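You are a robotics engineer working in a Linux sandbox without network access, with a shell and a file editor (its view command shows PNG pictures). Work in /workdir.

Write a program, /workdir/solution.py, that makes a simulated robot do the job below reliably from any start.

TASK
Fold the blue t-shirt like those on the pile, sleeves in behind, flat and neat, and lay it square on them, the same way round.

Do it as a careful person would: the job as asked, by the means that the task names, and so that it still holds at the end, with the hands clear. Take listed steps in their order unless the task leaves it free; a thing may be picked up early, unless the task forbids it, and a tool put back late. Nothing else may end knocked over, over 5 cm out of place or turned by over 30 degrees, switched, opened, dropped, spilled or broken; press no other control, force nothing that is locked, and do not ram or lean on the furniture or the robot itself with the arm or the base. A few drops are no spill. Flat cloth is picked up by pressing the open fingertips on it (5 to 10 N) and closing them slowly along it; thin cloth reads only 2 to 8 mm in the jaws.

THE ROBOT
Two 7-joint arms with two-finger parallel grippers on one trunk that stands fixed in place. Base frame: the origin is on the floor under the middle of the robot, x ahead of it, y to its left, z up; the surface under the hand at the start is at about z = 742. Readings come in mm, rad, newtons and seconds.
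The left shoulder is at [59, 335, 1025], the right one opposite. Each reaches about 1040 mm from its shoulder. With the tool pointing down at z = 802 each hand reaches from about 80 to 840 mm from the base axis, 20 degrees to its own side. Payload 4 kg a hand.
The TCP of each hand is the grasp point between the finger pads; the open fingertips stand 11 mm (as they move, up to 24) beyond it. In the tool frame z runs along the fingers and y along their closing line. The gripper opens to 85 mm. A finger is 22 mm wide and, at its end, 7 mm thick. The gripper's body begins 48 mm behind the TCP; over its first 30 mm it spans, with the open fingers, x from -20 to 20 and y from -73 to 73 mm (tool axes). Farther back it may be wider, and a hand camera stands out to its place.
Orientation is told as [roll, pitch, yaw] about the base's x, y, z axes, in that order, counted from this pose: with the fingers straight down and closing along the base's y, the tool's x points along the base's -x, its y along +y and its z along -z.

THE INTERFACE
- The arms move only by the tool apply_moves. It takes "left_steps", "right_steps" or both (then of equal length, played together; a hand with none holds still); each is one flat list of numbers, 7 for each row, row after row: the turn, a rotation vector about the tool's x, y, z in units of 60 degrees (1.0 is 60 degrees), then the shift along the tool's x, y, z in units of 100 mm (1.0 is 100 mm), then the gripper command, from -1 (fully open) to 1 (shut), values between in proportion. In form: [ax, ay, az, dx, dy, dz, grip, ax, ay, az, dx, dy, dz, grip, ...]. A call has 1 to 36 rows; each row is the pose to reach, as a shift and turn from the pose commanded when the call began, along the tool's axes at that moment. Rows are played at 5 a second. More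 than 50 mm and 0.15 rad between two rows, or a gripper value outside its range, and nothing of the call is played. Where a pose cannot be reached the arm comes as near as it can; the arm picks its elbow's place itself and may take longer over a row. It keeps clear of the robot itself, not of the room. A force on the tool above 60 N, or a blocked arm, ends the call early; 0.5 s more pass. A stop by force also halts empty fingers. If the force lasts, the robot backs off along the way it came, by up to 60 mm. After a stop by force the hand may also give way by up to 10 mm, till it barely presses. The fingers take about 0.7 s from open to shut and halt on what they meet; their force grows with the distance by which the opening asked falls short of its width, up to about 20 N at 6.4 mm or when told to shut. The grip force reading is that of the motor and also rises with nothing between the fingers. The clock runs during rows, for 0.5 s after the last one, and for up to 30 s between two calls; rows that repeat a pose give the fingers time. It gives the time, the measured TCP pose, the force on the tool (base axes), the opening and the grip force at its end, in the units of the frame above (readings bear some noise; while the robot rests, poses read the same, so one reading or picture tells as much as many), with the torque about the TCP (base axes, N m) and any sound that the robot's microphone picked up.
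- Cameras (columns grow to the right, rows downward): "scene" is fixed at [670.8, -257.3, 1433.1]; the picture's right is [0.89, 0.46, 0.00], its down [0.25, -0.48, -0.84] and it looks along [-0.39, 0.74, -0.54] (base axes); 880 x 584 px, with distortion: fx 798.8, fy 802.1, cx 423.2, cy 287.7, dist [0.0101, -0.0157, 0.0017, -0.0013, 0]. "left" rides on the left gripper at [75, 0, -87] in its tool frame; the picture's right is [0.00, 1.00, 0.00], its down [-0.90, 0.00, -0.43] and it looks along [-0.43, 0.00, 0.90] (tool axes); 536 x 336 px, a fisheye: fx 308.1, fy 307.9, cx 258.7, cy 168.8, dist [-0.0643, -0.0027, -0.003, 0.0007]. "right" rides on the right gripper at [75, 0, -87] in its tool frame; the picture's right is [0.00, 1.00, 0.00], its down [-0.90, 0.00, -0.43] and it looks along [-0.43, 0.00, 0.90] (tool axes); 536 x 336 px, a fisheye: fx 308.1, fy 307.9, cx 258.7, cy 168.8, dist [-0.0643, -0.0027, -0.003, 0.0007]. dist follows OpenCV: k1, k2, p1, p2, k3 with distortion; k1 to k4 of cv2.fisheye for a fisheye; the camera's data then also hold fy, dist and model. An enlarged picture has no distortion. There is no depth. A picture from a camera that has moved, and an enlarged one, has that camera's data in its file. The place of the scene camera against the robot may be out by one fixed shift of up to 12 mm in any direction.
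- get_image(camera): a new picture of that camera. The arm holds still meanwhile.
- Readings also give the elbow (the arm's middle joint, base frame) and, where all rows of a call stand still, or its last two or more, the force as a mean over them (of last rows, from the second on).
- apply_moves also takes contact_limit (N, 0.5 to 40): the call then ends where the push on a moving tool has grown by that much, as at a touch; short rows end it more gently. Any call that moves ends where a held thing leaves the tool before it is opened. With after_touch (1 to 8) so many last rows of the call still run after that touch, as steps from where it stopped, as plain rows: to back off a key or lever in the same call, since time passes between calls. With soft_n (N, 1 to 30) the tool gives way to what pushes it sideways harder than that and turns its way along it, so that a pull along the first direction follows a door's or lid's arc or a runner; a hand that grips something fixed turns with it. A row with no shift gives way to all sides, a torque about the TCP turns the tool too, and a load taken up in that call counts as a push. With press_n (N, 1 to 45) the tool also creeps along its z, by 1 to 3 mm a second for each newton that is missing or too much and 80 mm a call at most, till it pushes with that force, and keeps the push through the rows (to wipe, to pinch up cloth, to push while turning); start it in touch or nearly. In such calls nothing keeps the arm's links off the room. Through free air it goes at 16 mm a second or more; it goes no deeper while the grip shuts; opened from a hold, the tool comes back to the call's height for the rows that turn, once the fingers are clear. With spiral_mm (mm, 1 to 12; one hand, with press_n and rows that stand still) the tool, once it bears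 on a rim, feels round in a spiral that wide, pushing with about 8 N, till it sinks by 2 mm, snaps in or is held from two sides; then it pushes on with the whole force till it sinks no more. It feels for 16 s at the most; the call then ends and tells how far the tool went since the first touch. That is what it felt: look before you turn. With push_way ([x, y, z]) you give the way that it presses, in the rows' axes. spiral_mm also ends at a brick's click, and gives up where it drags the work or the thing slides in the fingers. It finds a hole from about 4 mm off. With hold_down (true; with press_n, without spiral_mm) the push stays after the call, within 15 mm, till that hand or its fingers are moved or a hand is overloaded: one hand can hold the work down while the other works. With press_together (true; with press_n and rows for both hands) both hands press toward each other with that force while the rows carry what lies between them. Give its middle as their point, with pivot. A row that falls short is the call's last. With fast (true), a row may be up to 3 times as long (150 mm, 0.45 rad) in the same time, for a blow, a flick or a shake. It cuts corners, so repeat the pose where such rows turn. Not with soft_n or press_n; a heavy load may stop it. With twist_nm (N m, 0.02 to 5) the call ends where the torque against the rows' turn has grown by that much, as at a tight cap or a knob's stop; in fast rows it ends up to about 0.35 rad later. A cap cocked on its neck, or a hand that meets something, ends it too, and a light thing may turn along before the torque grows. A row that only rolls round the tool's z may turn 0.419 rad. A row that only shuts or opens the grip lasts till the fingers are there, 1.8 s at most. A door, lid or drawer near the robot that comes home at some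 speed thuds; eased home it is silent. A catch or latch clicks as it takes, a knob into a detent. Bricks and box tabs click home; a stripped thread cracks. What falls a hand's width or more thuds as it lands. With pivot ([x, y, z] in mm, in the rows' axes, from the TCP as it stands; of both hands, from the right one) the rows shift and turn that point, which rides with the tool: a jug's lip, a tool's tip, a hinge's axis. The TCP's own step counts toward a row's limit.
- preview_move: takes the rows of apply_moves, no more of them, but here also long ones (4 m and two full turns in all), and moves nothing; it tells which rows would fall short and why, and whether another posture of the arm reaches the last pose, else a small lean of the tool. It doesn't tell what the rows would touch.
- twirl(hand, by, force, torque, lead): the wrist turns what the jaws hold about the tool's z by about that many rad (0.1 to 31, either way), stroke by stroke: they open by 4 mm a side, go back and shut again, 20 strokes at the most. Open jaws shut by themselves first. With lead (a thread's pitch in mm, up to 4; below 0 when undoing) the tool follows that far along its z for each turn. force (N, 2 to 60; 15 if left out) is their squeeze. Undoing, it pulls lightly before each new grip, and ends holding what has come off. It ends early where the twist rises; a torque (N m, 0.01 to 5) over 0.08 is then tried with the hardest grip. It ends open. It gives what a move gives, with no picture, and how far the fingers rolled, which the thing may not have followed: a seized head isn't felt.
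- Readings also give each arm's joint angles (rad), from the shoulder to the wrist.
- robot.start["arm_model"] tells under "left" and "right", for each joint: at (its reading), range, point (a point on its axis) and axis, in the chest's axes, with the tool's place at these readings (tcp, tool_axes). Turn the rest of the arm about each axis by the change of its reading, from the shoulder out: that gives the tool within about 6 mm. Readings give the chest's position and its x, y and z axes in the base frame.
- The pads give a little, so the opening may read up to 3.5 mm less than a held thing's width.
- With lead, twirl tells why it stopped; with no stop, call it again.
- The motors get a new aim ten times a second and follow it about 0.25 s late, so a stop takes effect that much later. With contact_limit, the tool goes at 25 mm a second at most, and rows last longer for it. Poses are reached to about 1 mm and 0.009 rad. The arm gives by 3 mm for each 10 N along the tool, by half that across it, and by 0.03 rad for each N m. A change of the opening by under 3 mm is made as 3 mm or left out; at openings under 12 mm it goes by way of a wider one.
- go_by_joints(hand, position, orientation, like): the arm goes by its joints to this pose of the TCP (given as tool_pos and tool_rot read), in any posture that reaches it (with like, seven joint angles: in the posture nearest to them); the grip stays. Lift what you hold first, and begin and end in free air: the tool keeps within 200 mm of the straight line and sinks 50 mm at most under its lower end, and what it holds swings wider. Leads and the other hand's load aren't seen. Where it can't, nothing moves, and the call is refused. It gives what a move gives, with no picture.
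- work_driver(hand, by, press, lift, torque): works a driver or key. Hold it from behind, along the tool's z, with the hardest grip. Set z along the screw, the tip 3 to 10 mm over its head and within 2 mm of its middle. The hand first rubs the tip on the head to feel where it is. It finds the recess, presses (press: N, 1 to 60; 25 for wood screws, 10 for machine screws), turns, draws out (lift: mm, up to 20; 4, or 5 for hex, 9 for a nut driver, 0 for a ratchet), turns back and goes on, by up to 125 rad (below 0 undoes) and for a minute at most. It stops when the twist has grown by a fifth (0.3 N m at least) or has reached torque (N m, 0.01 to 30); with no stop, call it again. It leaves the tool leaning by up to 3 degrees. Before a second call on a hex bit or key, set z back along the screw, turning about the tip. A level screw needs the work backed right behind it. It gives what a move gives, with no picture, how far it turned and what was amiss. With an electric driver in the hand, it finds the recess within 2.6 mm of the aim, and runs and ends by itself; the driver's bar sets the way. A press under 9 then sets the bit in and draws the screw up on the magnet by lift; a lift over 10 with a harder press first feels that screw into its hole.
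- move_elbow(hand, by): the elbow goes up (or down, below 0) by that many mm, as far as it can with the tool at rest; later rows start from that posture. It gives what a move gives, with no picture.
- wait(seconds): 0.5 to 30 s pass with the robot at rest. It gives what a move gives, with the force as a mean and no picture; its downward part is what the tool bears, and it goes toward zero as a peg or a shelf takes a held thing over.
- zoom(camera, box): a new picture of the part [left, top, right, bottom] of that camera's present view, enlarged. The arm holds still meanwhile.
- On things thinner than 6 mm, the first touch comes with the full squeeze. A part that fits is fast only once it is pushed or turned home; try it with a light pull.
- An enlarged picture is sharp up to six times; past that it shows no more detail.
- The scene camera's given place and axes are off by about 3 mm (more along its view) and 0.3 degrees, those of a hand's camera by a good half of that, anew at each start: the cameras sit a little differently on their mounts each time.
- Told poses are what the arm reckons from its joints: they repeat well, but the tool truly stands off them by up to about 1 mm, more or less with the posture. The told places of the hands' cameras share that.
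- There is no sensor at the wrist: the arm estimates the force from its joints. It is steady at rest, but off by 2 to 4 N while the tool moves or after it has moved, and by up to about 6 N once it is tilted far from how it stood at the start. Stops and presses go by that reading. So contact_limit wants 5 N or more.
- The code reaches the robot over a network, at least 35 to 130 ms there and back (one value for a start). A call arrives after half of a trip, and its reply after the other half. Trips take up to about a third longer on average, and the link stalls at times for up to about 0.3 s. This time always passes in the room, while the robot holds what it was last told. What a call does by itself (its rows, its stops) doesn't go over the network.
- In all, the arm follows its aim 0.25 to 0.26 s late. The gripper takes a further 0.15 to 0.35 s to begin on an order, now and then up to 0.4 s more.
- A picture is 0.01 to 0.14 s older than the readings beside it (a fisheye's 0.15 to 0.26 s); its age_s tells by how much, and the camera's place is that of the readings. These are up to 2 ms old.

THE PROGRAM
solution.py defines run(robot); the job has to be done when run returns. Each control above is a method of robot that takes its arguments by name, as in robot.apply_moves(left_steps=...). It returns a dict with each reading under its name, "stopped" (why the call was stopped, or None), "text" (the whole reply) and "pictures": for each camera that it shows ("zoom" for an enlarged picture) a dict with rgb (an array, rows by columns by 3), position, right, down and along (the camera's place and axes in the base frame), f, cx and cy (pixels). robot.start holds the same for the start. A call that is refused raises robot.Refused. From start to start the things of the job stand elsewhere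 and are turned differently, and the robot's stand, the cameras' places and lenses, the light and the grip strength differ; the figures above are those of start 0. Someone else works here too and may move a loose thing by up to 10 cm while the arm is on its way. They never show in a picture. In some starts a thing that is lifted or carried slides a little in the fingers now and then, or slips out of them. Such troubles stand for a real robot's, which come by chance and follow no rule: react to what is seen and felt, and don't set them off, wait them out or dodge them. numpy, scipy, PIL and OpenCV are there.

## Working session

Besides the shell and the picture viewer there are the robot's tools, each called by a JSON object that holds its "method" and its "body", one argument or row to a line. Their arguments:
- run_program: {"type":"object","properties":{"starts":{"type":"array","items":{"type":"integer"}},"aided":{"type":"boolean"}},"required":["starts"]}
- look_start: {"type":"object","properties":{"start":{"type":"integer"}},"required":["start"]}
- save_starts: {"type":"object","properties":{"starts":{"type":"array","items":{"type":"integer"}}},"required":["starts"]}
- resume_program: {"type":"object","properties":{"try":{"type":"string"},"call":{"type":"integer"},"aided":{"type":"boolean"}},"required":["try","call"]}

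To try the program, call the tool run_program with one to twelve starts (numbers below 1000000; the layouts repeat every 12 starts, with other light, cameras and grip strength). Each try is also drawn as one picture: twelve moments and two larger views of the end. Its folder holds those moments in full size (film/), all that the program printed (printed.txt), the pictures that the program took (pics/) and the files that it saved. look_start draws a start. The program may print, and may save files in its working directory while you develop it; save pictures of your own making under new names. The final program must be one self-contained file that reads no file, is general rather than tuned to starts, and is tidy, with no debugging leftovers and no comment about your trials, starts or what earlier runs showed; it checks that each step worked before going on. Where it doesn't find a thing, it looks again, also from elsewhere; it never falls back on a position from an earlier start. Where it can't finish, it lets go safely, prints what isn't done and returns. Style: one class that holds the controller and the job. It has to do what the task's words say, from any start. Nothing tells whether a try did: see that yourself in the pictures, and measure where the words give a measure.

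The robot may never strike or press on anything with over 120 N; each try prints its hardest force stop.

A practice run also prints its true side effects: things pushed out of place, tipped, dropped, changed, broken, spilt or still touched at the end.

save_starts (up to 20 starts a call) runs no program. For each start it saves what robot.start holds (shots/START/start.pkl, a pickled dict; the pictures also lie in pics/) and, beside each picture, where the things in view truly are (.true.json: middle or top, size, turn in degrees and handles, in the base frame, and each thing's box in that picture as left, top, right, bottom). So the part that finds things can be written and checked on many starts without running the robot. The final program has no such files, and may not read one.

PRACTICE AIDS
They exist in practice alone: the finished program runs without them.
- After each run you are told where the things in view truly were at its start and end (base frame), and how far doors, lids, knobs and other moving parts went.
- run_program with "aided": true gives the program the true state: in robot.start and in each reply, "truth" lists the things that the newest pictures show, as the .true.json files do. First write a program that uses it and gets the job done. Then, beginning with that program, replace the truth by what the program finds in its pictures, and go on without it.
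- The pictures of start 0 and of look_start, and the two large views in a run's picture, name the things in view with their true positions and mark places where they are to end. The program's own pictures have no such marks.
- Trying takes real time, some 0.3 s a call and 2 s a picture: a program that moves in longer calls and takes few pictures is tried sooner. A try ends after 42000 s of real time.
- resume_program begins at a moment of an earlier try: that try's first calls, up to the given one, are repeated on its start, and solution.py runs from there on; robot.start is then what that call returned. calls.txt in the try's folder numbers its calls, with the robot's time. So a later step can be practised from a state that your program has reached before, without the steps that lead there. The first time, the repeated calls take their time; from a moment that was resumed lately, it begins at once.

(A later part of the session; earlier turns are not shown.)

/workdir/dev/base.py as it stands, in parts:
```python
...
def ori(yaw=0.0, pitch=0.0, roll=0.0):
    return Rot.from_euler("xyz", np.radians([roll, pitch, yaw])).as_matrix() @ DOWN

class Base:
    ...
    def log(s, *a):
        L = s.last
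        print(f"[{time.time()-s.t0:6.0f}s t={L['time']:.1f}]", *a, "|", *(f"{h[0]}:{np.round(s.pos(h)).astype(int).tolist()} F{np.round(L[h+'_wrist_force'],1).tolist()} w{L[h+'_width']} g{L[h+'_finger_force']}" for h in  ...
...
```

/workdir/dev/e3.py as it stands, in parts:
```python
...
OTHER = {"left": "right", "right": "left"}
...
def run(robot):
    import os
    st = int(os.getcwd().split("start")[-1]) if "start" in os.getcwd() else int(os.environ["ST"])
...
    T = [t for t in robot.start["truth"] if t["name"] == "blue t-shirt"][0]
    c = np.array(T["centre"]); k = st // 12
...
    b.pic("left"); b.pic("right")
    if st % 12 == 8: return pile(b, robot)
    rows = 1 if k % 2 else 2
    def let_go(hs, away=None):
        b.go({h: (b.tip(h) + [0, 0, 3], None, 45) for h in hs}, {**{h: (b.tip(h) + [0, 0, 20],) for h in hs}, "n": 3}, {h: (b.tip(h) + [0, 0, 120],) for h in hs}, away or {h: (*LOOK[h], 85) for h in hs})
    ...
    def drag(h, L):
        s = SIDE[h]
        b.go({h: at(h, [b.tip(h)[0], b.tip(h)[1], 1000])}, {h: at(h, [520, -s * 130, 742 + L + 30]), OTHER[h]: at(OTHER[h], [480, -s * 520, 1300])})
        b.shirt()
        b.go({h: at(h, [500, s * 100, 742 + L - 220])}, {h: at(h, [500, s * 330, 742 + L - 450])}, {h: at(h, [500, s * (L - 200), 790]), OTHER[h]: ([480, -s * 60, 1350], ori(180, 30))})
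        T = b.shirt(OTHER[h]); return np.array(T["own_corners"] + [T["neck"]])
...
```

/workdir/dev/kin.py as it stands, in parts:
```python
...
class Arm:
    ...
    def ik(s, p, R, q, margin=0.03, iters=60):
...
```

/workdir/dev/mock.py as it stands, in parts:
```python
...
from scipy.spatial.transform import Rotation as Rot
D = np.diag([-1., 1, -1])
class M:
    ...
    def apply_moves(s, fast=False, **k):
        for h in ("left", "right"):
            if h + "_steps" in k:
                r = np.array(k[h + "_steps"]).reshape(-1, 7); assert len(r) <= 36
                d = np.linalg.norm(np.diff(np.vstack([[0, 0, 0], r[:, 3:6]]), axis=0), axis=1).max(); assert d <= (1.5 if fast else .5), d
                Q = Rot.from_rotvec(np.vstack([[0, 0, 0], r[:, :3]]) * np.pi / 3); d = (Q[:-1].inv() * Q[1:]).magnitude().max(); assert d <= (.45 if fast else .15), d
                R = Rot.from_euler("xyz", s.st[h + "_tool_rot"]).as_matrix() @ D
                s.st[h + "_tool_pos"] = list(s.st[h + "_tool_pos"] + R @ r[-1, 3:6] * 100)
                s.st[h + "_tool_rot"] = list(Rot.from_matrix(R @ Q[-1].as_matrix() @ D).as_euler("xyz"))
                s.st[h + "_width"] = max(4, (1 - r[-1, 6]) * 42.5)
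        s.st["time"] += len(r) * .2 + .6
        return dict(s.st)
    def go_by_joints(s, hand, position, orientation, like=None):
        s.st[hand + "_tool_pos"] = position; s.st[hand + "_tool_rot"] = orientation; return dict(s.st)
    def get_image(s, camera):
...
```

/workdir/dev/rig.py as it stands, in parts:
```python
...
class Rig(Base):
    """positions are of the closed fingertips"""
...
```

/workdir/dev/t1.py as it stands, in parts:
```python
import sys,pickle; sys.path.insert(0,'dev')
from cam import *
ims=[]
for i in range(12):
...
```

View /workdir/v/s1.png

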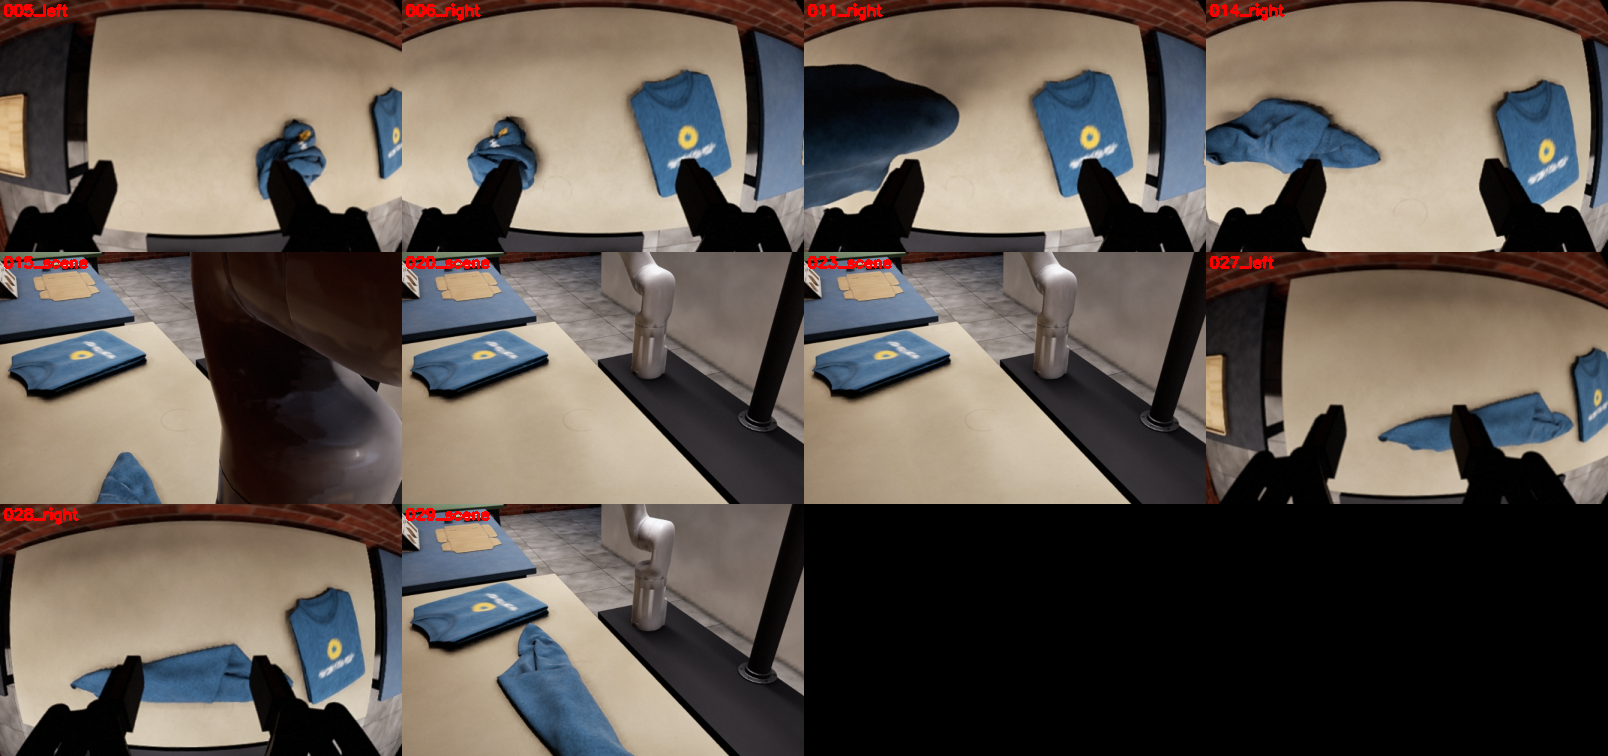

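View /workdir/v/s.png

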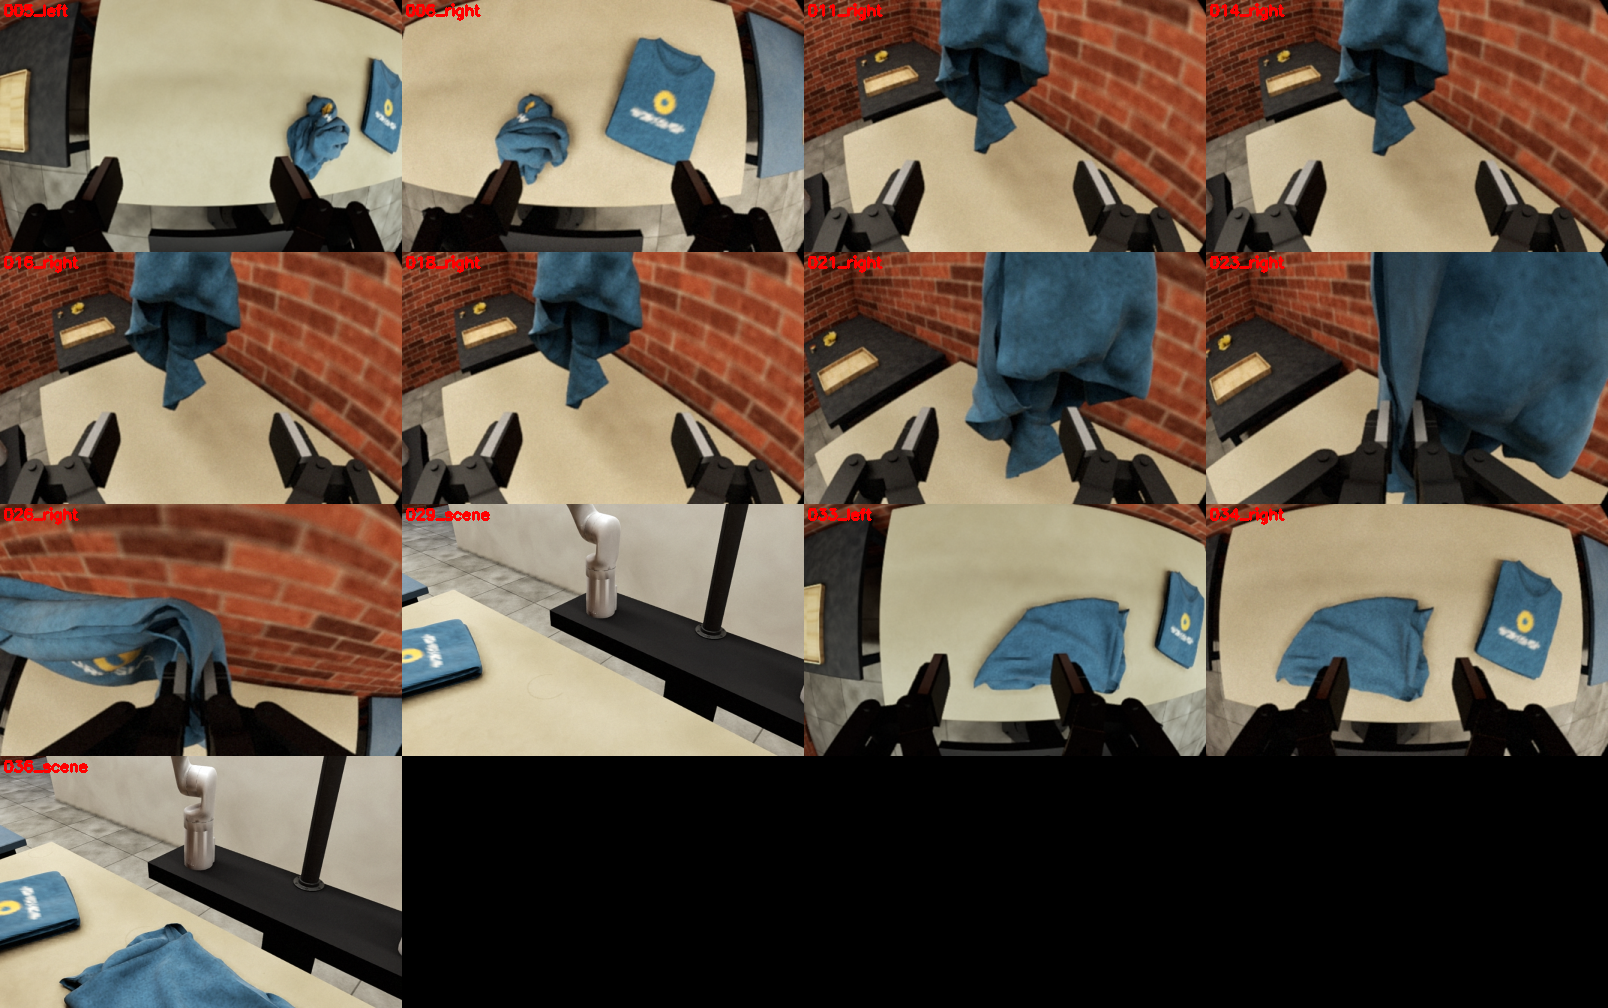

